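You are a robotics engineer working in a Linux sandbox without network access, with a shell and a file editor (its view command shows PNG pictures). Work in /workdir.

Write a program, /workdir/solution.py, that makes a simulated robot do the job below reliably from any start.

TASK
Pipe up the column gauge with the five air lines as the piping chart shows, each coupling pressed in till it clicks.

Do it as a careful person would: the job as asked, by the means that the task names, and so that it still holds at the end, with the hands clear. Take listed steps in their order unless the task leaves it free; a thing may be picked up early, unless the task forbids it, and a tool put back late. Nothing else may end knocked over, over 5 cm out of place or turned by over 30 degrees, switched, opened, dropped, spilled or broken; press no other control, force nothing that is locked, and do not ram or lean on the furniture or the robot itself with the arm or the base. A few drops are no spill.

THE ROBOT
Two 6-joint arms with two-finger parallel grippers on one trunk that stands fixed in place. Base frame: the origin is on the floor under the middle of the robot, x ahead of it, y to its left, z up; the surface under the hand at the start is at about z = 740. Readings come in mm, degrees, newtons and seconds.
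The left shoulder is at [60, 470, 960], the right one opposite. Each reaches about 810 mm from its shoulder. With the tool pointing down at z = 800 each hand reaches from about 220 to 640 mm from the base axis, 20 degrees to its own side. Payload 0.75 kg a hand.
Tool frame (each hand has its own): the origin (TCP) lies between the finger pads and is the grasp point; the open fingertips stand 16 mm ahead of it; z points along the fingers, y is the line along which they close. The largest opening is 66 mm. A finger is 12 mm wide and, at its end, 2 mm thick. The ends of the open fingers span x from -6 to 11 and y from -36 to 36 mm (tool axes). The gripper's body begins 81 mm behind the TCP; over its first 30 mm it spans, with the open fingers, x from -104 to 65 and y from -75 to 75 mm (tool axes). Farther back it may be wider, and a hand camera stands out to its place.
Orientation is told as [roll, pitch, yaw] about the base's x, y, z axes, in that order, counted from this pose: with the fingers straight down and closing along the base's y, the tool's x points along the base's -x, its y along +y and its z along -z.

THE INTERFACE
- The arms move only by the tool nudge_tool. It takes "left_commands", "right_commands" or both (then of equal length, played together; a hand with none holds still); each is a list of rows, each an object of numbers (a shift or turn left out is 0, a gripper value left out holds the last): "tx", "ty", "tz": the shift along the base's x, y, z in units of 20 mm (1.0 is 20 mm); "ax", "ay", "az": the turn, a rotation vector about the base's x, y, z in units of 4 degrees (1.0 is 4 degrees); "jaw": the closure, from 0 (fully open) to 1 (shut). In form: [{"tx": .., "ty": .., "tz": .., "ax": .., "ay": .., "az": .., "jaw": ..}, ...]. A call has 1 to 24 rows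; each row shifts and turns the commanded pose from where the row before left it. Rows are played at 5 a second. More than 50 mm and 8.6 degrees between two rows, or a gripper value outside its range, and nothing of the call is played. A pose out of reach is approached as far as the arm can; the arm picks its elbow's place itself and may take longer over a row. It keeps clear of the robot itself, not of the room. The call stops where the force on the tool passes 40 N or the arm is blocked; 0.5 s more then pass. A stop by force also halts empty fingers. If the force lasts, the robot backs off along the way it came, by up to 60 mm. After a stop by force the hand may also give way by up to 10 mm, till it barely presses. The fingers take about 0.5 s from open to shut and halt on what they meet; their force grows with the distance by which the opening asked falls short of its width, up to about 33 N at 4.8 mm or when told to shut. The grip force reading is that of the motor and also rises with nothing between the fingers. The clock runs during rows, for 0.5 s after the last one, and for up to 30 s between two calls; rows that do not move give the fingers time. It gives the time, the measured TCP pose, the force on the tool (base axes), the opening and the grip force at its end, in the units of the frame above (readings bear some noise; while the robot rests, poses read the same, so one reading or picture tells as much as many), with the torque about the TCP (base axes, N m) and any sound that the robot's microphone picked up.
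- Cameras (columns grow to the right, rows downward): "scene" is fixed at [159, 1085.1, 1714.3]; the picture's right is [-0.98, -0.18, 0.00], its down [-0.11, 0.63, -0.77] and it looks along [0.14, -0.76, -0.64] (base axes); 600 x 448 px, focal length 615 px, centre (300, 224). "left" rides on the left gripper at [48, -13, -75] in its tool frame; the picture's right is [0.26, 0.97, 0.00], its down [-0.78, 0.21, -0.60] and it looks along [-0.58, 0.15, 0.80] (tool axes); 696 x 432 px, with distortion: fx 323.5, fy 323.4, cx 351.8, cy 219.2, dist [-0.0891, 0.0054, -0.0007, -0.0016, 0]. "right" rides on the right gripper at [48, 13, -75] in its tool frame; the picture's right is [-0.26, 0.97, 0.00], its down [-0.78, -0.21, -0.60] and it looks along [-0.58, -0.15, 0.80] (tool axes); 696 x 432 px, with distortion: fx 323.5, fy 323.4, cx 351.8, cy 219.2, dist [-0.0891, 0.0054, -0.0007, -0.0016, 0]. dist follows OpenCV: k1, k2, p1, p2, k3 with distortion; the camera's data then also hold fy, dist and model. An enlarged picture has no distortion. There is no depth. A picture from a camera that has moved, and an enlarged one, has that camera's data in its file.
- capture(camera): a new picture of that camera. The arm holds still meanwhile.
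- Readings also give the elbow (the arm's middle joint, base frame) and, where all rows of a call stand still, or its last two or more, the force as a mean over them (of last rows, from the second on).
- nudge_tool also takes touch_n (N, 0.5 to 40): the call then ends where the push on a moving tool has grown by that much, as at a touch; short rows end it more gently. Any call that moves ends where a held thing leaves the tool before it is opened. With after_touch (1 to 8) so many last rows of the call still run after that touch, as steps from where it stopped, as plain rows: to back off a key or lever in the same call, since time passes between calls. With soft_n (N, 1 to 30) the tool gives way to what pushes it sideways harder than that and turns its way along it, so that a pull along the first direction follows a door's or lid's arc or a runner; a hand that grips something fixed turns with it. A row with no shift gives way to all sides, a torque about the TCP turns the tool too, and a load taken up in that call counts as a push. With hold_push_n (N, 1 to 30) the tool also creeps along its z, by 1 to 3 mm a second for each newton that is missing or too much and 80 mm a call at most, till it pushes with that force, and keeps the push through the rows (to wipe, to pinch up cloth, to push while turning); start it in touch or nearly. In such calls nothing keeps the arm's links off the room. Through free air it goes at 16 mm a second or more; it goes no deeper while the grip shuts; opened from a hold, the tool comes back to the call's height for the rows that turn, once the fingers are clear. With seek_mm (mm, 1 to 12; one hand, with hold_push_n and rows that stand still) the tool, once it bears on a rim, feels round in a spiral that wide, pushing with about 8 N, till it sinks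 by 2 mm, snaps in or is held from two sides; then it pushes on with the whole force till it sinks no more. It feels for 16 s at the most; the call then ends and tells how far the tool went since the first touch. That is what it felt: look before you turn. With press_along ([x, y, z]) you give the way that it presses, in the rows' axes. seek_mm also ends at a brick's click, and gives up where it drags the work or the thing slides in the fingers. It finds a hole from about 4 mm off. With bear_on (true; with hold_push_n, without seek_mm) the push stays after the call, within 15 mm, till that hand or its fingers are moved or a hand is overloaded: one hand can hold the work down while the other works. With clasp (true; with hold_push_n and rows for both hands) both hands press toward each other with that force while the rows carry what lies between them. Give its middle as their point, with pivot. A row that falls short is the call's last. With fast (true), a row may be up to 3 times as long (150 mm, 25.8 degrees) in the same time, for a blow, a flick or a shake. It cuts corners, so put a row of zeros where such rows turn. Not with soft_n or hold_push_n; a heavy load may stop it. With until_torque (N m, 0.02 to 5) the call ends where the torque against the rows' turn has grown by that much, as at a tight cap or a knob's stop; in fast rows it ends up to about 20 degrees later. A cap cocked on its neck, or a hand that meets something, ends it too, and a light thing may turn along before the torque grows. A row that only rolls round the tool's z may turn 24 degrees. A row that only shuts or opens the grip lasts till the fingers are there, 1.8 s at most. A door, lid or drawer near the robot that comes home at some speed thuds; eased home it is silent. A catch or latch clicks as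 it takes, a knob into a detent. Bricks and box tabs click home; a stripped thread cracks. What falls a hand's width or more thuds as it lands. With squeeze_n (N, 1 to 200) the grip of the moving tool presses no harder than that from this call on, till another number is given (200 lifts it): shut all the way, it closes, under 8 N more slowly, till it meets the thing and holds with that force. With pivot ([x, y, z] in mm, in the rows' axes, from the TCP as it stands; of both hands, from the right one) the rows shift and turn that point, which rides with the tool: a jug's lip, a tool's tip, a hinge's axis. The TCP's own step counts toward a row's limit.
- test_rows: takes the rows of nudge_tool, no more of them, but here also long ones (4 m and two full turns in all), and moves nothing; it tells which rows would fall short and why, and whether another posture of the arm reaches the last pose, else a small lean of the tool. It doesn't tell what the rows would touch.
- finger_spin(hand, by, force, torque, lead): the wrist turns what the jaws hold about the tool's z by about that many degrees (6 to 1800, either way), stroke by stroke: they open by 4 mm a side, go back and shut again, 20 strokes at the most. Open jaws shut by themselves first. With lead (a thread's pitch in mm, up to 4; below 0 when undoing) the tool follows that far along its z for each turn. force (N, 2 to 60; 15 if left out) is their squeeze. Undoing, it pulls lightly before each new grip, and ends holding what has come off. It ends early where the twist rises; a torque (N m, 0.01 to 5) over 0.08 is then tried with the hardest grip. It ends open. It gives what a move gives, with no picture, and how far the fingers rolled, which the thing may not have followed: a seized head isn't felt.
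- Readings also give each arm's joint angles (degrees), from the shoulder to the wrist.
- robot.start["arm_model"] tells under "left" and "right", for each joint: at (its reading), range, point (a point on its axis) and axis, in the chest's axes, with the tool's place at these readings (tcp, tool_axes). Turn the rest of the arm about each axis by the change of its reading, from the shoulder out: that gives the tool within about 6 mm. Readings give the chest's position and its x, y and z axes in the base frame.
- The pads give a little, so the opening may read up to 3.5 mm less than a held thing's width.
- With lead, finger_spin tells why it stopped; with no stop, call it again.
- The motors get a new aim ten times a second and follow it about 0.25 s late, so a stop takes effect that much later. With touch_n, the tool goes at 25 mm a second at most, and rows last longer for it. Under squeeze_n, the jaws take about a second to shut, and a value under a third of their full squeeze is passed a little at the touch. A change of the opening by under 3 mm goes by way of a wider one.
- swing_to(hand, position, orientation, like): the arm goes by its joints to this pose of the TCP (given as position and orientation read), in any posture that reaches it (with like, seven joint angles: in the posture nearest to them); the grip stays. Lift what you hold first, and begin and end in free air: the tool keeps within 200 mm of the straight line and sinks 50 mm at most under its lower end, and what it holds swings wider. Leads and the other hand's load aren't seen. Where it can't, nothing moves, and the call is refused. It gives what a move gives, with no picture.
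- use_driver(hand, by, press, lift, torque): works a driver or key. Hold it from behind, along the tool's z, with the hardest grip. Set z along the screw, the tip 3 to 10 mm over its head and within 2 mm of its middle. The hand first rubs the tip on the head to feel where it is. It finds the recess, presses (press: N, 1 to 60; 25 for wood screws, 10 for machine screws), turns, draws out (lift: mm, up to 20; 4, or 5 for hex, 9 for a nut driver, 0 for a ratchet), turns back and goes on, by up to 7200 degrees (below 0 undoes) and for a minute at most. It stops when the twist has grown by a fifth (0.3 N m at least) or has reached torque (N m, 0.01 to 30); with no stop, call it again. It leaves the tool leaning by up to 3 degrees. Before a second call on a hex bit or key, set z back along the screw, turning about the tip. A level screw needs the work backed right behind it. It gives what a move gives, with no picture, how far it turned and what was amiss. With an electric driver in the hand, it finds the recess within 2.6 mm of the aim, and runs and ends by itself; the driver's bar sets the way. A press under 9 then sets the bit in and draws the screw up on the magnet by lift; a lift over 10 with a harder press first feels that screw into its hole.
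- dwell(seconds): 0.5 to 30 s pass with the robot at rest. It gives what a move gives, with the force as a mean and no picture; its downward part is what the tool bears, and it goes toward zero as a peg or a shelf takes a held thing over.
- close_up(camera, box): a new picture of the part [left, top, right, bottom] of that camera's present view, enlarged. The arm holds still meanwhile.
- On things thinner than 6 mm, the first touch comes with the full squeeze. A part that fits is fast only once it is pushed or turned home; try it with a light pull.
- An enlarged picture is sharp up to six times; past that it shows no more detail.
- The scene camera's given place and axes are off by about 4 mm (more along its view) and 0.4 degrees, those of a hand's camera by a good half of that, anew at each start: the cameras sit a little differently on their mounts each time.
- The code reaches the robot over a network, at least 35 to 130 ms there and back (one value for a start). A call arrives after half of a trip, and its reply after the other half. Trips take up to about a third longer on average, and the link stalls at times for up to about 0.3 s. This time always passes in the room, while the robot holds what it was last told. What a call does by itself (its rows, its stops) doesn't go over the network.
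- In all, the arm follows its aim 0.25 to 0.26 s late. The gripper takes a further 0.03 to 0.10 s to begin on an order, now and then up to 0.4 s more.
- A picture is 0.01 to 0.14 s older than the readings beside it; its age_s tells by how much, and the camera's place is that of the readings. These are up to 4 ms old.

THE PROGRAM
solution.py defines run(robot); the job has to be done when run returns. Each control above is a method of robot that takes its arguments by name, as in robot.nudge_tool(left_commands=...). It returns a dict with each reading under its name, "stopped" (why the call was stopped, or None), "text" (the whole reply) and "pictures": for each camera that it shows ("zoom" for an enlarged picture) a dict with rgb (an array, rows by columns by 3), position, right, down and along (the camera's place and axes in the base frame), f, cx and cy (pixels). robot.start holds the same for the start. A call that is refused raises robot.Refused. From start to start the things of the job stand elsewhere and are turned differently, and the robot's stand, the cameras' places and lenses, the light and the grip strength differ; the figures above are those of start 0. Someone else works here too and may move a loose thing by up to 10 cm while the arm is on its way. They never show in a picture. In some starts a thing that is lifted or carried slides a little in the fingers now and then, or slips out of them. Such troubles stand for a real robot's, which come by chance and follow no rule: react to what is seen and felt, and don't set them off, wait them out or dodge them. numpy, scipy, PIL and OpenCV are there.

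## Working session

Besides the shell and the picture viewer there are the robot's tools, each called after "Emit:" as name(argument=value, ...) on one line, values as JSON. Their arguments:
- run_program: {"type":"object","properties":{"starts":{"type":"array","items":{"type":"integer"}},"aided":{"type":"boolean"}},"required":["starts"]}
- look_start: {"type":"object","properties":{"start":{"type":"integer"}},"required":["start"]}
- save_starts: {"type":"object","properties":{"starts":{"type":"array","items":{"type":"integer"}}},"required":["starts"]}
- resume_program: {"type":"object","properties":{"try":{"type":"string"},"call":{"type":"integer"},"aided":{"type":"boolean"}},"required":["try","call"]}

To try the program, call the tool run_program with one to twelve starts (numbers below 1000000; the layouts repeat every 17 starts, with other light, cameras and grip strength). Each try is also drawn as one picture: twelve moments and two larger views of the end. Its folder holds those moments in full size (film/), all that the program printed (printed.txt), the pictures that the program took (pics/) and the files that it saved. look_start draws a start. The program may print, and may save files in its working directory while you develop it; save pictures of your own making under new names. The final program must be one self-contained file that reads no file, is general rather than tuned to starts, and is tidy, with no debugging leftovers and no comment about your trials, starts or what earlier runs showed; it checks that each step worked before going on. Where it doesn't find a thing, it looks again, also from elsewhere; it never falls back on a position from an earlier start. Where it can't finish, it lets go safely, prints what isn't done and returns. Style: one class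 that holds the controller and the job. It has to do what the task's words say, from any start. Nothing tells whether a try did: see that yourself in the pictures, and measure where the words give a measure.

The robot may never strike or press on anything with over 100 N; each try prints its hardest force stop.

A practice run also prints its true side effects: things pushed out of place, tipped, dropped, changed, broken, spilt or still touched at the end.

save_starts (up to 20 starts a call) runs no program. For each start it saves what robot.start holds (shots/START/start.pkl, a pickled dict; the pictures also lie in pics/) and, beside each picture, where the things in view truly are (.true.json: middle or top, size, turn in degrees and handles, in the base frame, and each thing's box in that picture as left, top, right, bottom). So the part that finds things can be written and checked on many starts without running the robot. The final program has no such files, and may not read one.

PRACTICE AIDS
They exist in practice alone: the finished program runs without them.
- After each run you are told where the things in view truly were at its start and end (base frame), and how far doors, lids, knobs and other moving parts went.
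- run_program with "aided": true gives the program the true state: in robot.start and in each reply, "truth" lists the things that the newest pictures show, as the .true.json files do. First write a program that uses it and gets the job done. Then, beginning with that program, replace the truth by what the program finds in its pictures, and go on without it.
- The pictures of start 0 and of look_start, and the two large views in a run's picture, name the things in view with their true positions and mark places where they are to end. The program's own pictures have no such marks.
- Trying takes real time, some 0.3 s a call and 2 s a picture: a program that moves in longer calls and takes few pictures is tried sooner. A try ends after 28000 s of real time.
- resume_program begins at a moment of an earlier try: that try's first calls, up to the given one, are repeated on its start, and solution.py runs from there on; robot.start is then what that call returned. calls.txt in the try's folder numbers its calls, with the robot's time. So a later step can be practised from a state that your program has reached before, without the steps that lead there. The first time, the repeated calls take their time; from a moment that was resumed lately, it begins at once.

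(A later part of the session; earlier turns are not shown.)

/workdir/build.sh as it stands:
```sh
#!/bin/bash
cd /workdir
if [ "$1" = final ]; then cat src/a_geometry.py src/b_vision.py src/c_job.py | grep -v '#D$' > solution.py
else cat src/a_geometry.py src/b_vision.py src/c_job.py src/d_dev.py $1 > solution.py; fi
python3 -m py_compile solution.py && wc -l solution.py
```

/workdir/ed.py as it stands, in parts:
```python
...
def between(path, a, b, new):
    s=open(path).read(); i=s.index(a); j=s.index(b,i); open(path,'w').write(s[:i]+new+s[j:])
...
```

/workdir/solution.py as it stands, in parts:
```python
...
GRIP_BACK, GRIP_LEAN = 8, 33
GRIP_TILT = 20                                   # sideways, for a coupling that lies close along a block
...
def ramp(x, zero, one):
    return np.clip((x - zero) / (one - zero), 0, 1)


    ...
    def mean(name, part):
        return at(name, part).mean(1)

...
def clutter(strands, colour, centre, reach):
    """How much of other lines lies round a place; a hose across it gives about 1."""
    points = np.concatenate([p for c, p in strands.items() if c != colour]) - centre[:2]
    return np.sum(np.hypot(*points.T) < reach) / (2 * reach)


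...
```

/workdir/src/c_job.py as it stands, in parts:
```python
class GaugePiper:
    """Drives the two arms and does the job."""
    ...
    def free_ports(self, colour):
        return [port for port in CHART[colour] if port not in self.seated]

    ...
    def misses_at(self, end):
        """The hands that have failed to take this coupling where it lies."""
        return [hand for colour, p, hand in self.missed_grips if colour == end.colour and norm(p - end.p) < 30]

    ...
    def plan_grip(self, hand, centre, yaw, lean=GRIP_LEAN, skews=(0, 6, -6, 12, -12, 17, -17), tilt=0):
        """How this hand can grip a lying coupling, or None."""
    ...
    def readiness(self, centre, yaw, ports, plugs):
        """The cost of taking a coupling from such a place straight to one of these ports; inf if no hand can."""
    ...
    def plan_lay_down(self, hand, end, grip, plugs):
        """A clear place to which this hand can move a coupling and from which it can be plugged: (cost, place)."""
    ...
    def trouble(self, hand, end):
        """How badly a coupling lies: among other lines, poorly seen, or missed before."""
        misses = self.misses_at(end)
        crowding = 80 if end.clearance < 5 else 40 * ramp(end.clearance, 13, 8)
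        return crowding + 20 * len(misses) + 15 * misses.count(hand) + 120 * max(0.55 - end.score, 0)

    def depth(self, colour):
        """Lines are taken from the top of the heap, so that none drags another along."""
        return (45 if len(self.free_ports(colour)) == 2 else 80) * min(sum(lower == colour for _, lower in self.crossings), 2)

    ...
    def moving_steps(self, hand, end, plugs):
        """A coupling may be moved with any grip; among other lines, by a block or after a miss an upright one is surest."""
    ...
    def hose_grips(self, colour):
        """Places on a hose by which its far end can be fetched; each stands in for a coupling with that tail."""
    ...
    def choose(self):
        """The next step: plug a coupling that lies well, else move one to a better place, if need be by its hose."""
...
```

Emit:
run_program(starts=[326,104,2,46,329,14], aided=true)

```text
start 326: the program ran to its end; ended at 232 s after 217 calls; force stops 0; side effects: none; picture: runs/037_start326/film.png
truly, at the start (base frame, mm): black air line middle [414.0, 229.0, 743.0]; black coupling middle [453.0, 395.0, 747.0], turned -15.0 degrees; black coupling middle [375.0, 62.0, 747.0], turned -16.0 degrees; blue air line middle [427.0, -252.0, 743.0]; blue coupling middle [480.0, -79.0, 747.0], turned -19.0 degrees; blue coupling middle [371.0, -425.0, 747.0], turned -26.0 degrees; yellow air line middle [509.0, -159.0, 742.0]; yellow coupling middle [517.0, 122.0, 747.0], turned -4.0 degrees; yellow coupling middle [500.0, -441.0, 747.0], turned -4.0 degrees; red air line middle [419.0, -29.0, 743.0]; red coupling middle [428.0, 182.0, 747.0], turned -2.0 degrees; red coupling middle [391.0, -237.0, 747.0], turned -16.0 degrees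; green air line middle [448.0, -51.0, 743.0]; green coupling middle [468.0, 220.0, 747.0], turned -5.0 degrees; green coupling middle [430.0, -321.0, 747.0], turned -8.0 degrees
truly, at the end (base frame, mm): black air line middle [414.0, 229.0, 743.0]; black coupling middle [453.0, 395.0, 747.0], turned -15.0 degrees; black coupling middle [375.0, 62.0, 747.0], turned -16.0 degrees; blue air line middle [426.0, -251.0, 743.0]; blue coupling middle [465.0, -74.0, 747.0], turned -7.0 degrees; blue coupling middle [371.0, -424.0, 747.0], turned -12.0 degrees; yellow air line middle [477.0, -279.0, 751.0]; yellow coupling middle [494.0, -9.0, 747.0], turned -5.0 degrees; yellow coupling middle [451.0, -533.0, 747.0], turned -163.0 degrees; red air line middle [419.0, -29.0, 743.0]; red coupling middle [428.0, 182.0, 747.0], turned -2.0 degrees; red coupling middle [391.0, -237.0, 747.0], turned -16.0 degrees; green air line middle [448.0, -51.0, 743.0]; green coupling middle [468.0, 220.0, 747.0], turned -6.0 degrees; green coupling middle [430.0, -321.0, 747.0], turned -12.0 degrees
Not done: the black line is not in port BLOW or A.
Not done: the blue line is not in port B or AIR.
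Not done: the yellow line is not in port 1 or RING.
Not done: the red line is not in port 2 or BORE.
Not done: the green line is not in port 3 or WIDTH.
RESULT 0 0 misses 0 0

start 104: the program ran to its end; ended at 428 s after 395 calls; force stops 0; side effects: none; picture: runs/037_start104/film.png
truly, at the start (base frame, mm): black air line middle [363.0, 237.0, 743.0]; black coupling middle [394.0, 406.0, 747.0], turned -19.0 degrees; black coupling middle [331.0, 69.0, 747.0], turned -15.0 degrees; blue air line middle [377.0, -252.0, 743.0]; blue coupling middle [382.0, -70.0, 747.0], turned -3.0 degrees; blue coupling middle [373.0, -433.0, 747.0], turned -3.0 degrees; yellow air line middle [359.0, -6.0, 742.0]; yellow coupling middle [399.0, 273.0, 747.0], turned -15.0 degrees; yellow coupling middle [319.0, -284.0, 747.0], turned -14.0 degrees; red air line middle [321.0, 179.0, 743.0]; red coupling middle [338.0, 390.0, 747.0], turned -6.0 degrees; red coupling middle [304.0, -32.0, 747.0], turned -6.0 degrees; green air line middle [370.0, -6.0, 744.0]; green coupling middle [357.0, 264.0, 747.0], turned -82.0 degrees; green coupling middle [359.0, -277.0, 747.0], turned -5.0 degrees
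truly, at the end (base frame, mm): black air line middle [350.0, 232.0, 743.0]; black coupling middle [391.0, 399.0, 747.0], turned -12.0 degrees; black coupling middle [306.0, 66.0, 747.0], turned 170.0 degrees; blue air line middle [375.0, -255.0, 743.0]; blue coupling middle [385.0, -73.0, 747.0], turned 17.0 degrees; blue coupling middle [372.0, -436.0, 747.0], turned -1.0 degrees; yellow air line middle [332.0, -49.0, 743.0]; yellow coupling middle [374.0, 213.0, 747.0], turned 12.0 degrees; yellow coupling middle [307.0, -308.0, 747.0], turned -22.0 degrees; red air line middle [312.0, 180.0, 743.0]; red coupling middle [339.0, 390.0, 747.0], turned 4.0 degrees; red coupling middle [290.0, -30.0, 747.0], turned -177.0 degrees; green air line middle [355.0, -6.0, 744.0]; green coupling middle [347.0, 263.0, 747.0], turned 168.0 degrees; green coupling middle [361.0, -276.0, 747.0], turned 173.0 degrees
Not done: the black line is not in port BLOW or A.
Not done: the blue line is not in port B or AIR.
Not done: the yellow line is not in port 1 or RING.
Not done: the red line is not in port 2 or BORE.
Not done: the green line is not in port 3 or WIDTH.
RESULT 0 0 misses 2 0

start 2: the program ran to its end; ended at 265 s after 245 calls; force stops 0; side effects: none; picture: runs/037_start2/film.png
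truly, at the start (base frame, mm): black air line middle [363.0, 237.0, 743.0]; black coupling middle [394.0, 406.0, 747.0], turned -19.0 degrees; black coupling middle [331.0, 69.0, 747.0], turned -15.0 degrees; blue air line middle [377.0, -252.0, 743.0]; blue coupling middle [382.0, -70.0, 747.0], turned -3.0 degrees; blue coupling middle [373.0, -433.0, 747.0], turned -3.0 degrees; yellow air line middle [359.0, -6.0, 742.0]; yellow coupling middle [399.0, 273.0, 747.0], turned -15.0 degrees; yellow coupling middle [319.0, -284.0, 747.0], turned -14.0 degrees; red air line middle [321.0, 178.0, 743.0]; red coupling middle [338.0, 389.0, 747.0], turned -6.0 degrees; red coupling middle [304.0, -32.0, 747.0], turned -6.0 degrees; green air line middle [370.0, -6.0, 744.0]; green coupling middle [357.0, 264.0, 747.0], turned -82.0 degrees; green coupling middle [359.0, -277.0, 747.0], turned -5.0 degrees
truly, at the end (base frame, mm): black air line middle [384.0, 232.0, 743.0]; black coupling middle [374.0, 386.0, 747.0], turned -22.0 degrees; black coupling middle [379.0, 81.0, 747.0], turned -31.0 degrees; blue air line middle [377.0, -252.0, 743.0]; blue coupling middle [382.0, -70.0, 747.0], turned -3.0 degrees; blue coupling middle [373.0, -433.0, 747.0], turned -3.0 degrees; yellow air line middle [202.0, 160.0, 602.0]; yellow coupling middle [332.0, 212.0, 747.0], turned -26.0 degrees; yellow coupling middle [182.0, 156.0, 338.0], turned 173.0 degrees; red air line middle [310.0, 185.0, 743.0]; red coupling middle [339.0, 394.0, 747.0], turned -13.0 degrees; red coupling middle [244.0, -10.0, 747.0], turned 145.0 degrees; green air line middle [280.0, 40.0, 748.0]; green coupling middle [345.0, 265.0, 747.0], turned 124.0 degrees; green coupling middle [347.0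, -213.0, 747.0], turned 18.0 degrees
Not done: the black line is not in port BLOW or A.
Not done: the blue line is not in port B or AIR.
Not done: the yellow line is not in port 1 or RING.
Not done: the red line is not in port 2 or BORE.
Not done: the green line is not in port 3 or WIDTH.
RESULT 0 0 misses 1 0

start 46: the program ran to its end; ended at 363 s after 320 calls; force stops 0; side effects: none; picture: runs/037_start46/film.png
truly, at the start (base frame, mm): black air line middle [286.0, 245.0, 743.0]; black coupling middle [284.0, 417.0, 747.0], turned -2.0 degrees; black coupling middle [288.0, 74.0, 747.0], turned -2.0 degrees; blue air line middle [405.0, -182.0, 745.0]; blue coupling middle [449.0, -8.0, 747.0], turned 166.0 degrees; blue coupling middle [386.0, -362.0, 747.0], turned -6.0 degrees; yellow air line middle [458.0, -18.0, 742.0]; yellow coupling middle [472.0, 263.0, 747.0], turned -5.0 degrees; yellow coupling middle [445.0, -299.0, 747.0], turned -5.0 degrees; red air line middle [399.0, 126.0, 744.0]; red coupling middle [351.0, 331.0, 747.0], turned 6.0 degrees; red coupling middle [436.0, -79.0, 747.0], turned -178.0 degrees; green air line middle [392.0, 25.0, 742.0]; green coupling middle [430.0, 293.0, 747.0], turned -8.0 degrees; green coupling middle [354.0, -243.0, 747.0], turned -14.0 degrees
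truly, at the end (base frame, mm): black air line middle [286.0, 245.0, 743.0]; black coupling middle [284.0, 417.0, 747.0], turned -2.0 degrees; black coupling middle [288.0, 74.0, 747.0], turned -2.0 degrees; blue air line middle [375.0, -153.0, 747.0]; blue coupling middle [304.0, 8.0, 749.0], turned 161.0 degrees; blue coupling middle [401.0, -331.0, 747.0], turned 0.0 degrees; yellow air line middle [357.0, 0.0, 745.0]; yellow coupling middle [404.0, 252.0, 747.0], turned 174.0 degrees; yellow coupling middle [460.0, -191.0, 747.0], turned 55.0 degrees; red air line middle [361.0, 46.0, 747.0]; red coupling middle [365.0, 257.0, 747.0], turned 1.0 degrees; red coupling middle [321.0, -158.0, 747.0], turned 162.0 degrees; green air line middle [392.0, 26.0, 742.0]; green coupling middle [429.0, 294.0, 747.0], turned 156.0 degrees; green coupling middle [354.0, -243.0, 747.0], turned -12.0 degrees
Not done: the black line is not in port BLOW or A.
Not done: the blue line is not in port B or AIR.
Not done: the yellow line is not in port 1 or RING.
Not done: the red line is not in port 2 or BORE.
Not done: the green line is not in port 3 or WIDTH.
RESULT 0 0 misses 0 0

start 329: the program ran to its end; ended at 377 s after 329 calls; force stops 0; side effects: none; picture: runs/037_start329/film.png
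truly, at the start (base frame, mm): black air line middle [354.0, 313.0, 743.0]; black coupling middle [342.0, 484.0, 747.0], turned 2.0 degrees; black coupling middle [367.0, 142.0, 747.0], turned 2.0 degrees; blue air line middle [433.0, -286.0, 745.0]; blue coupling middle [538.0, -141.0, 747.0], turned -51.0 degrees; blue coupling middle [357.0, -450.0, 747.0], turned -20.0 degrees; yellow air line middle [466.0, -1.0, 742.0]; yellow coupling middle [496.0, 280.0, 747.0], turned -4.0 degrees; yellow coupling middle [447.0, -282.0, 747.0], turned 7.0 degrees; red air line middle [410.0, 41.0, 743.0]; red coupling middle [421.0, 252.0, 747.0], turned -4.0 degrees; red coupling middle [398.0, -170.0, 747.0], turned -4.0 degrees; green air line middle [437.0, 118.0, 742.0]; green coupling middle [437.0, 389.0, 747.0], turned -3.0 degrees; green coupling middle [437.0, -154.0, 747.0], turned -3.0 degrees
truly, at the end (base frame, mm): black air line middle [353.0, 315.0, 743.0]; black coupling middle [343.0, 485.0, 747.0], turned 2.0 degrees; black coupling middle [344.0, 145.0, 747.0], turned -11.0 degrees; blue air line middle [401.0, -32.0, 745.0]; blue coupling middle [366.0, 137.0, 747.0], turned 177.0 degrees; blue coupling middle [474.0, -197.0, 747.0], turned 17.0 degrees; yellow air line middle [493.0, 20.0, 744.0]; yellow coupling middle [480.0, 258.0, 747.0], turned 20.0 degrees; yellow coupling middle [417.0, -91.0, 747.0], turned -144.0 degrees; red air line middle [407.0, 41.0, 743.0]; red coupling middle [421.0, 252.0, 747.0], turned 37.0 degrees; red coupling middle [398.0, -171.0, 747.0], turned 161.0 degrees; green air line middle [436.0, 118.0, 742.0]; green coupling middle [437.0, 389.0, 747.0], turned -1.0 degrees; green coupling middle [437.0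, -154.0, 747.0], turned 119.0 degrees
Not done: the black line is not in port BLOW or A.
Not done: the blue line is not in port B or AIR.
Not done: the yellow line is not in port 1 or RING.
Not done: the red line is not in port 2 or BORE.
Not done: the green line is not in port 3 or WIDTH.
RESULT 0 0 misses 0 0

start 14: the program ran to its end; ended at 423 s after 366 calls; force stops 0; side effects: none; picture: runs/037_start14/film.png
truly, at the start (base frame, mm): black air line middle [379.0, 209.0, 743.0]; black coupling middle [332.0, 374.0, 747.0], turned 14.0 degrees; black coupling middle [426.0, 44.0, 747.0], turned 13.0 degrees; blue air line middle [314.0, -273.0, 743.0]; blue coupling middle [285.0, -94.0, 747.0], turned 7.0 degrees; blue coupling middle [342.0, -453.0, 747.0], turned 7.0 degrees; yellow air line middle [449.0, -24.0, 742.0]; yellow coupling middle [441.0, 257.0, 747.0], turned -1.0 degrees; yellow coupling middle [458.0, -305.0, 747.0], turned -1.0 degrees; red air line middle [359.0, 54.0, 743.0]; red coupling middle [336.0, 264.0, 747.0], turned 5.0 degrees; red coupling middle [381.0, -157.0, 747.0], turned 5.0 degrees; green air line middle [384.0, -71.0, 742.0]; green coupling middle [373.0, 200.0, 747.0], turned -1.0 degrees; green coupling middle [395.0, -342.0, 747.0], turned 0.0 degrees
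truly, at the end (base frame, mm): black air line middle [374.0, 210.0, 743.0]; black coupling middle [335.0, 377.0, 747.0], turned -165.0 degrees; black coupling middle [380.0, 43.0, 750.0], turned -5.0 degrees; blue air line middle [314.0, -273.0, 743.0]; blue coupling middle [285.0, -94.0, 747.0], turned 7.0 degrees; blue coupling middle [342.0, -453.0, 747.0], turned 7.0 degrees; yellow air line middle [403.0, 26.0, 746.0]; yellow coupling middle [390.0, 289.0, 747.0], turned -164.0 degrees; yellow coupling middle [431.0, -226.0, 747.0], turned 9.0 degrees; red air line middle [360.0, 54.0, 743.0]; red coupling middle [336.0, 264.0, 747.0], turned 5.0 degrees; red coupling middle [381.0, -157.0, 747.0], turned 144.0 degrees; green air line middle [384.0, -72.0, 742.0]; green coupling middle [369.0, 199.0, 747.0], turned 42.0 degrees; green coupling middle [395.0, -343.0, 747.0], turned 135.0 degrees
Not done: the black line is not in port BLOW or A.
Not done: the blue line is not in port B or AIR.
Not done: the yellow line is not in port 1 or RING.
Not done: the red line is not in port 2 or BORE.
Not done: the green line is not in port 3 or WIDTH.
RESULT 0 0 misses 1 0
```

```bash
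cd /workdir; for f in runs/037_*/log.txt; do echo == $f; awk '/^NEAR/{p=1} /^SURVEY/{p=0} p&&/NEAR|STEP|rake|width|FAILED|no |hover|STOP/' $f | sed -E 's/STEP ([a-z]+).*(lean.*)/\1 \2/' | cut -c1-75; done
```

```text
== runs/037_start104/log.txt
NEAR A [-53.8 302.5 -35. ] 92.3
left lean 33 skew 0 tilt 20 tail 0
   rake in [-11.7  -0.7  19.8] True [-1.6, 1.7, 1.7]
   rake in [-6.6  0.5 13.7] True [-1.3, 1.7, 1.4]
   rake in [-4.7 -1.  12.5] True [-1.8, 2.1, 0.8]
   rake in [-1.8  0.8 11. ] True [-2.6, 1.9, 2.4]
   rake down [-1.7  0.7 10.7] False [-2.5, 0.8, 4.3]
   rake down [-2.2  0.6 10.1] False [-1.9, 0.0, -0.2]
   rake down [-2.4  0.5  9.3] False [-1.3, 0.0, 3.2]
   rake out [-36.1   3.5   4.8] [2.4, -1.9, -2.1]
   width 0.1
  PICK FAILED
NEAR A [-58.9 304.9 -35. ] 94.2
left lean 0 skew 0 tilt 20 tail 0
   rake in [-11.   -1.3  20.5] True [-0.7, 0.9, 1.4]
   rake in [-8.5  0.1 11.7] True [-2.1, 1.1, 1.8]
   rake in [-2.6 -0.1 12.8] True [-3.0, 0.6, 0.8]
   rake in [-2.8  0.2 11. ] True [-1.9, 0.9, 1.5]
   rake down [-2.3  1.   0.9] False [-3.0, 1.6, 6.1]
   rake out [-31.6   3.4   1. ] [3.7, -2.6, 1.0]
   width 12.3
NEAR AIR [-52.7 132.8 -35. ] 37.9
left lean 33 skew 0 tilt 0 tail 0
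   width 12.7
NEAR BORE [ -47.3 -189.9  -35. ] -64.7
right lean 33 skew 0 tilt 20 tail 0
   rake in [-13.3  -0.5  19.9] True [-1.8, -1.5, -0.6]
   rake in [-5.8  0.8 15.7] True [-1.9, -3.0, 1.8]
   rake in [-3.9  0.3 13. ] True [-2.8, -2.5, 2.1]
   rake in [-2.6  0.6 11.2] True [-3.9, -2.5, 3.3]
   rake down [-3.   1.6 -0.1] False [-1.3, -1.4, 2.1]
   rake out [-30.1  -3.1  -0.1] [4.9, 2.3, 0.9]
   width 12.1
  PICK FAILED
NEAR BORE [ -75.3 -229.9  -35. ] -78.6
right lean 33 skew 0 tilt 0 tail 0
   width 12.6
NEAR 3 [-56.3 -58.5 -35. ] -106.6
right lean 0 skew 0 tilt 20 tail 0
   rake in [-11.3   0.8  21.6] True [-1.9, -2.8, -0.8]
   rake in [-6.4 -0.2 20.4] True [-1.9, -3.0, 1.5]
   rake in [-4.9  0.9 11.6] True [-2.4, -3.0, 1.7]
   rake in [-2.2  0.1 10.2] True [-2.8, -4.2, 1.6]
   rake down [-1.9  0.5  0.9] True [-5.4, -5.5, 6.5]
   rake out [-21.4  -3.5   1.1] [7.4, 5.7, 3.9]
   width 12.7
== runs/037_start14/log.txt
NEAR A [-46.3 296.  -35. ] 71.7
left lean 33 skew 0 tilt 20 tail 0
   rake in [-11.7  -1.5  21. ] True [-1.4, 1.6, 1.6]
   rake in [-6.8 -0.3 13.1] True [-2.2, 0.8, 0.9]
   rake in [-4.  -0.  12.3] True [-2.4, 2.4, 1.2]
   rake in [-2.6 -0.3 11.7] True [-5.4, 3.6, 3.3]
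   rake down [-2.9 -1.3  9.7] False [-0.6, -0.2, 0.6]
   rake down [-3.1 -1.8  6.9] False [0.7, -1.0, -1.5]
   rake down [-3.1 -1.7  4.4] True [-1.5, 1.2, 0.8]
   rake out [-30.7   3.9   1.5] [5.6, -2.2, 0.9]
   width 12.4
NEAR AIR [-44.9  70.6 -35. ] 24.5
left lean 33 skew 0 tilt 20 tail 0
   rake in [-10.6  -0.2  21.4] True [-0.9, 3.3, 2.2]
   rake in [-7.3  0.6 11. ] True [-2.8, 4.1, 1.2]
   rake in [-3.6 -1.2 12.9] True [-2.2, 4.0, 1.6]
   rake in [-1.6  0.4 10.6] True [-2.8, 4.8, 1.1]
   rake down [-2.3  0.4  0.7] True [-5.8, 6.5, 4.7]
   rake out [-15.6   8.8   0.2] [7.5, -4.4, 3.0]
   width 12.4
NEAR BORE [ -42.4 -162.9  -35. ] -72.1
right lean 33 skew 0 tilt 20 tail 0
   rake in [-11.    2.1  15.1] True [-2.7, -3.6, 2.0]
   rake in [-5.4 -0.4 12.9] True [-2.3, -2.2, 0.9]
   rake in [-3.9  0.1 11.8] True [-3.1, -2.9, 1.2]
   rake in [-1.6  1.3 10.1] True [-2.7, -3.3, 1.5]
   rake down [-1.7  0.7  3.3] False [-2.3, -2.3, 2.7]
   rake out [-28.6  -6.1   4.4] [1.8, 1.2, 0.2]
   width 0.0
  PICK FAILED
NEAR BORE [ -47.1 -165.   -35. ] -65.1
right lean 0 skew 0 tilt 20 tail 0
   rake in [-12.6  -2.9  16.5] True [-3.2, -2.2, 1.6]
   rake in [-6.5  1.8 13.3] True [-3.5, -3.1, 0.7]
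   rake in [-3.9  0.1 12.6] True [-3.2, -2.7, 1.9]
   rake in [-2.2 -0.1 10.4] True [-2.6, -2.4, 0.9]
   rake down [-2.6 -0.5  1.5] False [-3.8, -2.3, 4.4]
   rake out [-28.5  -7.2   1.5] [6.5, 1.6, 1.3]
   width 12.1
NEAR 3 [-130.3 -167.1  -35. ] -93.8
right lean 33 skew 0 tilt 0 tail 0
   width 12.6
== runs/037_start2/log.txt
NEAR A [-54.  302.8 -35. ] 97.0
left lean 33 skew 0 tilt 20 tail 0
   rake in [-12.7   0.1  17.8] True [-2.6, 1.9, 2.0]
   rake in [-6.6 -0.2 12.9] True [-2.2, 1.2, 1.7]
   rake in [-4.5 -0.  11.6] True [-2.8, 0.6, 2.0]
   rake in [-3.4 -0.3 11.4] True [-5.9, 3.5, 3.4]
   rake down [-3.6 -0.6 10.9] False [0.3, -3.1, 4.7]
   rake down [-4.2 -0.8 10.4] False [-0.6, 2.0, 0.7]
   rake down [-4.3 -1.2  9.9] False [-0.8, 0.9, -0.9]
   rake out [-38.2   4.6   5. ] [2.6, -1.6, -3.3]
   width 0.0
  PICK FAILED
NEAR A [-54.9 292.8 -35. ] 73.3
left lean 0 skew 0 tilt 20 tail 0
   rake in [-12.7   0.2  13.9] True [-1.7, 1.9, 1.2]
   rake in [-6.5  0.3 12.8] True [-2.6, 1.4, 0.6]
   rake in [-4.4 -1.4 12.6] True [-2.3, 1.4, 0.3]
   rake in [-1.9  0.6 11. ] True [-1.2, 1.1, 0.2]
   rake down [-1.9  0.7 -0.2] False [-3.2, 1.9, 6.5]
   rake out [-29.4   3.8  -0.5] [5.6, -0.3, 1.7]
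   width 12.9
NEAR AIR [-167.7   88.1  -35. ] -95.9
left lean 0 skew 0 tilt 0 tail 0
   width 12.4
== runs/037_start326/log.txt
NEAR BORE [ -59.1 -185.9  -35. ] -107.1
right lean 33 skew 0 tilt 20 tail 0
   rake in [-8.9  4.3 23.1] True [-2.3, -1.0, -0.7]
   rake in [-4.3  2.9 20.1] True [-1.8, -0.9, 1.7]
   rake in [-2.   1.1 13.6] True [-0.2, 0.0, 1.5]
   rake in [-1.6 -0.2 11.6] True [0.2, 0.6, 1.2]
   rake down [-1.5  0.1  9.5] False [-0.8, -1.3, 3.8]
   rake down [-1.2  0.1  9.3] True [-6.9, -2.8, 9.3]
   rake down [-1.5  0.8  9.2] False [0.0, 2.0, 3.6]
   rake out [-36.5  -2.7   2.5] [4.2, 2.9, -2.2]
   width 12.5
NEAR 3 [-48.6 -56.5 -35. ] -100.0
right lean 18 skew 0 tilt 20 tail 0
   rake in [-11.3   2.3  24.3] True [-3.2, -3.1, -0.1]
   rake in [-6.5  0.5 18.6] True [-4.3, -3.9, 1.2]
   rake in [-3.8 -0.4 11.5] True [-5.1, -3.8, 1.5]
   rake in [-0.9  1.9 10.8] True [-5.1, -4.7, 1.1]
   rake down [-1.3  1.1  6.3] False [-3.4, -3.7, 0.3]
   rake down [-0.4  1.3  6.1] True [-3.3, -1.7, 4.6]
   rake down [0.1 1.6 5.8] True [-8.6, -4.7, 12.2]
   rake out [-25.5  -3.3  -2.9] [8.2, 5.8, 4.3]
   width 12.8
== runs/037_start329/log.txt
NEAR A [-54.5 304.2 -35. ] 94.4
left lean 33 skew 0 tilt 20 tail 0
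   rake in [-10.1  -1.7  21.2] True [-2.5, 1.4, -0.5]
   rake in [-6.4 -1.9 18.1] True [-3.2, 2.6, 1.5]
   rake in [-3.5  0.  12.1] True [-2.8, 1.4, 1.6]
   rake in [-2.2  0.  11. ] True [-3.2, 2.6, 2.0]
   rake down [-1.5  0.5  9.1] False [-2.6, 0.0, 3.1]
   rake down [-1.4  0.3  8.9] False [-2.5, -0.8, 4.6]
   rake down [-1.   0.4  8.9] True [-11.4, 3.7, 13.0]
   rake out [-31.    2.1  -0.1] [6.6, -2.2, 1.6]
   width 12.6
NEAR AIR [-60.1 127.  -35. ] 36.8
left lean 33 skew 0 tilt 0 tail 0
   width 12.8
NEAR BORE [ -76.9 -184.2  -35. ] -100.3
right lean 0 skew 0 tilt 0 tail 0
   width 12.3
NEAR 3 [-49.7 -34.6 -35. ] 64.4
right lean 33 skew 0 tilt 20 tail 0
   rake in [-12.7   0.9  21.4] True [-2.2, -3.3, -0.5]
   rake in [-5.4  2.  22.3] True [-3.9, -3.9, 1.5]
   rake in [-3.4  0.4 14.6] True [-3.3, -2.7, 1.8]
   rake in [-3.4 -0.1  9.3] True [-3.4, -3.5, 0.8]
   rake down [-3.   0.5  0.7] True [-4.9, -4.7, 3.7]
   rake out [-22.6  -5.4   0.4] [5.4, 4.9, 2.5]
   width 12.6
== runs/037_start46/log.txt
NEAR A [-47.6 304.5 -35. ] 73.2
left lean 33 skew 0 tilt 20 tail 0
   rake in [-13.7   0.8  19.1] True [-2.1, 2.3, 0.8]
   rake in [-7.1 -1.  17. ] True [-3.0, 1.3, 2.0]
   rake in [-2.9 -1.5 11.4] True [-1.8, 1.7, 2.0]
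   rake in [-0.9 -0.4 10.7] True [-2.6, 2.4, 1.6]
   rake down [-0.5 -0.6  2.3] True [-0.9, 0.9, 1.8]
   rake out [-28.5   4.6  -0.2] [4.5, -2.2, 4.7]
   width 12.5
NEAR AIR [-61.4  96.1 -35. ] 18.9
left lean 33 skew 0 tilt 0 tail 0
   width 12.9
NEAR BORE [ -46.7 -174.   -35. ] -67.9
right lean 33 skew 0 tilt 20 tail 0
   rake in [-12.6  -1.2  18.8] True [-0.9, -1.6, -1.0]
   rake in [-5.1  3.2 21.7] True [-1.9, -3.0, 1.2]
   rake in [-2.2  1.  12.8] True [0.0, -1.6, 2.6]
   rake in [-1.9  0.5 11.1] True [-1.5, -1.9, 0.6]
   rake down [-2.3 -0.   0.4] True [-3.4, -1.5, 5.8]
   rake out [-24.6  -6.6   0.5] [8.1, 3.3, 3.3]
   width 12.7
NEAR 3 [-81.8 -50.4 -35. ] -76.6
right lean 0 skew 0 tilt 0 tail 0
   width 12.8
```

```bash
cd /workdir; cat k2.py; cp src/c_job.py /tmp/c_old.py; cat > p_tmp.py <<'EOF'
from ed import *
between(C, "    def moving_steps(self", "    def hose_grips(", '''    def moving_steps(self, hand, end, plugs):
        """A coupling may be moved with any grip; among other lines, by a block or after a miss an upright one is surest."""
        upright = (0, 18, GRIP_LEAN, -15)
        leans = upright if self.misses_at(end) or end.clearance < 11 or end.tail else (GRIP_LEAN, 18, 0, -15)
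        free = self.free_ports(end.colour)
        lone = len(self.loose[end.colour]) < len(free) == 2
        unready = np.inf if end.tail else self.readiness(end.p, end.yaw, free, plugs) + self.trouble(hand, end)
        for about in (0, 180):
            for tilt, lean in (*product([0], leans), *product([GRIP_TILT], upright)):
                grip = self.plan_grip(hand, end.p, end.yaw, lean, about + np.array([0, 10, -10]), tilt)
                cost, spot = self.plan_lay_down(hand, end, grip, plugs) if grip else (np.inf, None)
                if spot:
                    needless = max(lone, ramp(unready, 25, 15), 0.6 * ramp(unready - spot.unready, 20, 0))
                    cost = 45 + 0.7 * self.trouble(hand, end) + grip.cost + 0.5 * cost + about / 20 + 60 * needless
                    rank = 0.5 * self.depth(end.colour) + 15 * len(self.moves[end.colour])
                    yield SimpleNamespace(cost=cost, rank=rank, hand=hand, end=end, grip=grip, port=None, spot=spot)
                    break

''')
between(C, "                    ready = [min(self.readiness(spot", "                    best = min(best, (total, place)", '''                    unready = np.mean([min(self.readiness(spot, natural + twist / 3 + swing, free, plugs), 70) for swing in (-18, 18)])
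                    total = cost + abs(twist) / 10 + there.cost + unready + 8 * min(clutter(self.strands, end.colour, spot, 35), 6)
                    place = SimpleNamespace(p=spot, held=held, yaw=natural + twist, unready=unready)
''')
EOF
python3 p_tmp.py; rm p_tmp.py; ./build.sh
cat > k3.py <<'EOF'
import sys,glob,pickle,re,importlib.util,numpy as np
from multiprocessing import Pool
def load(p,n):
    sp=importlib.util.spec_from_file_location(n,p); m=importlib.util.module_from_spec(sp); sp.loader.exec_module(m); m.dbg=lambda *a:None; return m
old=load('runs/036_start318/solution.py','old'); new=load('solution.py','new')
def pick(m,f):
    me=m.GaugePiper.__new__(m.GaugePiper); me.__dict__.update(pickle.load(open(f,'rb')))
    if len(me.seated)==10: return None
    s=me.choose()
    return s and '%s %s(%.0f,%.0f,%.0f)->%s c%.0f r%.0f l%d t%d'%(s.hand,s.end.colour,*s.end.p[:2],s.end.yaw,s.port or s.spot.p[:2].round(),s.cost,s.rank,s.grip.lean,s.grip.tilt)
def both(f):
    return f,pick(old,f),pick(new,f)
if __name__=='__main__':
    F=sorted(glob.glob('runs/%s_*/state*.pkl'%sys.argv[1]))
    for f,a,b in Pool(6).map(both,F):
        if (a or '').split(' c')[0]!=(b or '').split(' c')[0]: print(f[5:],'\n   ',a,'\n   ',b)
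    print(len(F))
EOF
nproc; time python3 k3.py 036
```

```text
import sys,pickle,numpy as np
import solution as S
def me_at(a):
    run,n=a.split(':'); st=pickle.load(open('runs/%s/state%03d.pkl'%(run.replace('s','_start'),int(n)),'rb'))
    me=S.GaugePiper.__new__(S.GaugePiper); me.__dict__.update(st); me.reading={'clock':0}; return me
if __name__=='__main__':
  S.dbg=lambda *a:None
  for a in sys.argv[1:]:
    me=me_at(a); plugs={(h,p):me.plan_plug(h,p) for h in S.SIDE for p in S.PORTS}
    print(a,[ (e.colour,me.from_row(e.p)[:2].round(),round(e.yaw),round(e.clearance)) for e in me.ends()])
    for e in me.ends():
        for h in S.SIDE:
            for s in list(me.plugging_steps(h,e,plugs))+list(me.moving_steps(h,e,plugs)):
                print('   ',e.colour,me.from_row(e.p)[:2].round(),h,s.port,'cost %.0f rank %.0f'%(s.cost,s.rank),vars(s.grip))
1722 solution.py
2
036_start328/state583.pkl 
    left green(454,294,76)->[407. 289.] c63 r22 l33 t0 
    right green(502,-223,-102)->[ 408. -231.] c66 r22 l0 t20
036_start328/state650.pkl 
    right red(315,13,-177)->[338. -31.] c46 r55 l0 t0 
    left red(315,13,-177)->2 c19 r98 l33 t0
036_start328/state742.pkl 
    left green(412,287,87)->[337. 289.] c64 r15 l33 t0 
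    right green(506,-214,-100)->[ 443. -231.] c66 r15 l0 t20
036_start328/state776.pkl 
    left green(337,289,115)->[372. 329.] c65 r30 l33 t0 
    right green(504,-204,-99)->[ 443. -231.] c66 r30 l0 t20
036_start328/state809.pkl 
    left green(375,333,110)->[407. 369.] c65 r45 l33 t0 
    right green(506,-176,-95)->[ 443. -231.] c66 r45 l0 t20
036_start329/state512.pkl 
    left green(435,391,92)->[382. 380.] c63 r0 l33 t0 
    right green(433,-149,-89)->WIDTH c45 r21 l33 t0
182
real	0m42.819s
user	1m20.268s
sys	0m0.478s
```

```bash
cd /workdir; ls; wc -l src/*; cat build.sh
```

```text
__pycache__
base.py
build.sh
cal0.py
cal1.py
det.py
dev2.py
e1.py
ed.py
far.py
fc0.py
fc1.py
fc2.py
fit.py
fp.py
g1.py
g2.py
ins.py
ins2.py
k.py
k2.py
k3.py
lab.py
last.sh
mont.py
nutset.py
nutshow.py
pics
q.py
q2.py
rep.py
runs
shots
show.sh
sock.py
solution.py
src
src_v1
src_v2
src_v3
src_v4
src_v5
ss.py
st.py
st4.py
start0
stat2.py
stat2v.py
stat3.py
t.py
t2.py
t3.py
tr.py
tube.py
v
vis0.py
x
  151 src/a_geometry.py
  494 src/b_vision.py
 1016 src/c_job.py
   61 src/d_dev.py
 1722 total
#!/bin/bash
cd /workdir
if [ "$1" = final ]; then cat src/a_geometry.py src/b_vision.py src/c_job.py | grep -v '#D$' > solution.py
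else cat src/a_geometry.py src/b_vision.py src/c_job.py src/d_dev.py $1 > solution.py; fi
python3 -m py_compile solution.py && wc -l solution.py
```

```bash
cd /workdir; cat src/a_geometry.py
```

```text
"""Pipe up the column gauge: press the ten couplings of five air lines into the ports that the chart names.

Lengths are in mm and angles in degrees, in the base frame unless said otherwise.
"""
from itertools import permutations, product
from types import SimpleNamespace

import cv2
import numpy as np
from scipy.optimize import least_squares
from scipy.sparse import csr_matrix
from scipy.sparse.csgraph import dijkstra
from scipy.spatial.distance import cdist
from scipy.spatial.transform import Rotation

# The piping chart, and each line's length between the middles of its couplings.
CHART = {"black": ("BLOW", "A"), "blue": ("B", "AIR"), "yellow": ("1", "RING"),
         "red": ("2", "BORE"), "green": ("3", "WIDTH")}
LINE_LENGTH = {"black": 345, "blue": 363, "yellow": 563, "red": 423, "green": 543}

# The ports are hex nuts in one row; each is given by its distance to the left of port 2.
PORTS = {"BLOW": 417.5, "A": 303, "B": 248.5, "AIR": 120, "1": 60, "2": 0, "3": -60,
         "BORE": -175, "RING": -265, "WIDTH": -355}
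LONE_PORTS = {"left": ("BLOW",), "right": ("BORE", "RING", "WIDTH")}      # far from their neighbours

TABLE_Z = 740
NUT_Z = TABLE_Z + 42
CARRY_Z = TABLE_Z + 130
BLOCK_FRONT, TABLE_FRONT = -33, -290     # ahead of the row of ports

# A coupling: brass nose, steel sleeve, coloured collar. Its frame has z toward the nose.
HALF_LENGTH, RADIUS, NOSE_RADIUS, NOSE_LENGTH, SLEEVE_END = 21.5, 7, 3.4, 13, 25
LYING_Z = TABLE_Z + RADIUS
ARCH = 110                               # of a line's length goes into the arch over a seated coupling

# A coupling is gripped this far behind its middle, with the fingers leaning toward its nose, so that
# the hand's camera sees both the nose and the port while it is pressed in.
GRIP_BACK, GRIP_LEAN = 8, 33
GRIP_TILT = 20                                   # sideways, for a coupling that lies close along a block
NOMINAL_HOLD = np.array([7.0, 0, 15]), Rotation.from_euler("y", 90 - GRIP_LEAN, degrees=True).as_matrix()
FINGER_HEEL = np.array([-2, 0, 16.6])            # the corner of the fingertips that is lowest while they pick
FINGER_CORNER = np.array([7.8, 0, 16.6])         # and the one that is lowest while they press
GRIP_PUSH = 13                                   # N; beyond this a coupling may slide in the grip
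FULL_OPENING, LOOK_OPENING, WIDE_OPENING, PICK_OPENING, SNUG_OPENING, HOSE_OPENING = 66, 36, 24, 19, 15, 6.5

SIDE, OTHER = {"left": 1, "right": -1}, {"left": "right", "right": "left"}
HAND_LENGTH = 199.7                                         # from the wrist to the TCP
JOINT_STIFFNESS = np.array([200, 240, 160, 90, 90, 30])     # N m per radian, from the shoulder out
UP = np.array([0, 0, 1.0])
STAR = np.r_[np.eye(3), -np.eye(3)]


def unit(v):
    return v / np.linalg.norm(v, axis=-1, keepdims=True)


def norm(v):
    return float(np.linalg.norm(v))


def wrap(angle):
    return (angle + 180) % 360 - 180


def ramp(x, zero, one):
    return np.clip((x - zero) / (one - zero), 0, 1)


def variant(thing, **changes):
    return SimpleNamespace(**{**vars(thing), **changes})


def turn(vector):
    return cv2.Rodrigues(np.radians(np.asarray(vector, float)))[0]


def turn_of(axes):
    return np.degrees(Rotation.from_matrix(axes).as_rotvec())


def level(yaw):
    return np.array([np.cos(np.radians(yaw)), np.sin(np.radians(yaw)), 0])


def bearing(v):
    return float(np.degrees(np.arctan2(v[1], v[0])))


def row_of(shift, swing):
    """A shift and a turn as a row of nudge_tool."""
    return dict(zip(("tx", "ty", "tz", "ax", "ay", "az"), np.r_[shift / 20, swing / 4].tolist()))


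def tool_axes(yaw, lean):
    """Tool axes with level fingers: x points toward yaw, and z leans that way from straight down."""
    a, s, c = level(yaw), np.sin(np.radians(lean)), np.cos(np.radians(lean))
    return np.array([c * a + s * UP, [a[1], -a[0], 0], s * a - c * UP]).T


def yaw_and_lean(axes):
    yaw = bearing([-axes[1, 1], axes[0, 1]])
    return yaw, float(np.degrees(np.arctan2(axes[:, 2] @ level(yaw), -axes[2, 2])))


def grip_pose(centre, yaw, grip):
    """The tool's pose when its fingertips touch the table beside a lying coupling; a tilt is away from the blocks."""
    axes, along = tool_axes(yaw + grip.skew, grip.lean), level(yaw)
    drop = -min(axes[2] @ FINGER_HEEL, axes[2] @ FINGER_CORNER)
    offset = -GRIP_BACK * along - axes[:, 2] * (drop - RADIUS) / -axes[2, 2]
    tilt = -grip.tilt * along[1]
    return centre + turn(tilt * along) @ offset + 0.14 * abs(tilt) * UP, turn(tilt * along) @ axes


def shoulder(hand):
    return np.array([60, 470 * SIDE[hand], 960.0])


def posture(hand, tcp, axes):
    """The wrist's reach and its three joint angles at a pose, or None if the arm can't take it."""
    wrist = tcp - HAND_LENGTH * axes[:, 2] - shoulder(hand)
    reach, upper, fore = norm(wrist), 306, 300
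    corners = tcp + HAND @ axes.T
    if not 190 < reach < 594 or np.any((corners[:, 0] < 182) & (corners[:, 2] < 885)):
        return None
    slope = np.degrees(np.arctan2(np.hypot(wrist[0], wrist[1]), wrist[2]))
    lift = slope - np.degrees(np.arccos((upper**2 + reach**2 - fore**2) / (2 * upper * reach))) - 11.3
    pitch = slope + np.degrees(np.arccos((fore**2 + reach**2 - upper**2) / (2 * fore * reach)))
    m = (turn([0, 0, bearing(wrist)]) @ turn([0, pitch, 0])).T @ axes
    roll, spin = bearing(m[:, 2]), bearing([-m[2, 0], m[2, 1]])
    bend = np.degrees(np.arccos(np.clip(m[2, 2], -1, 1)))
    if lift > 62 or bend > 118 or max(abs(roll), abs(spin)) > 171:
        return None
    twist = max(abs(spin), abs(wrap(roll + spin)) * (bend < 20))     # a straight wrist turns by its last joint alone
    return SimpleNamespace(reach=reach, roll=roll, bend=bend, spin=spin, twist=twist)


def finger_points(opening, side):
    return np.array([(x, side * (opening / 2 + y), z)
                     for z, back, front, thick in ((16, -6, 11, 2), (-10, -12, 17, 9), (-35, -19, 24, 15), (-60, -25, 32, 20))
                     for x in (back, front) for y in (0, thick)])


def hand_points(opening):
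    """Corners of the fingers, the rail and the camera housings, in the tool frame."""
    half = np.array([(22, 75, -81), (-22, 75, -81), (22, 75, -110), (-22, 75, -110), (22, 45, -81), (-22, 45, -81),
                     (-104, 25, -100), (-112, 25, -135), (-62, 25, -118), (66, 24, -82), (56, 24, -68)])
    half = np.r_[half, finger_points(opening, 1)]
    return np.r_[half, half * [1, -1, 1]]


HAND = hand_points(25)
```

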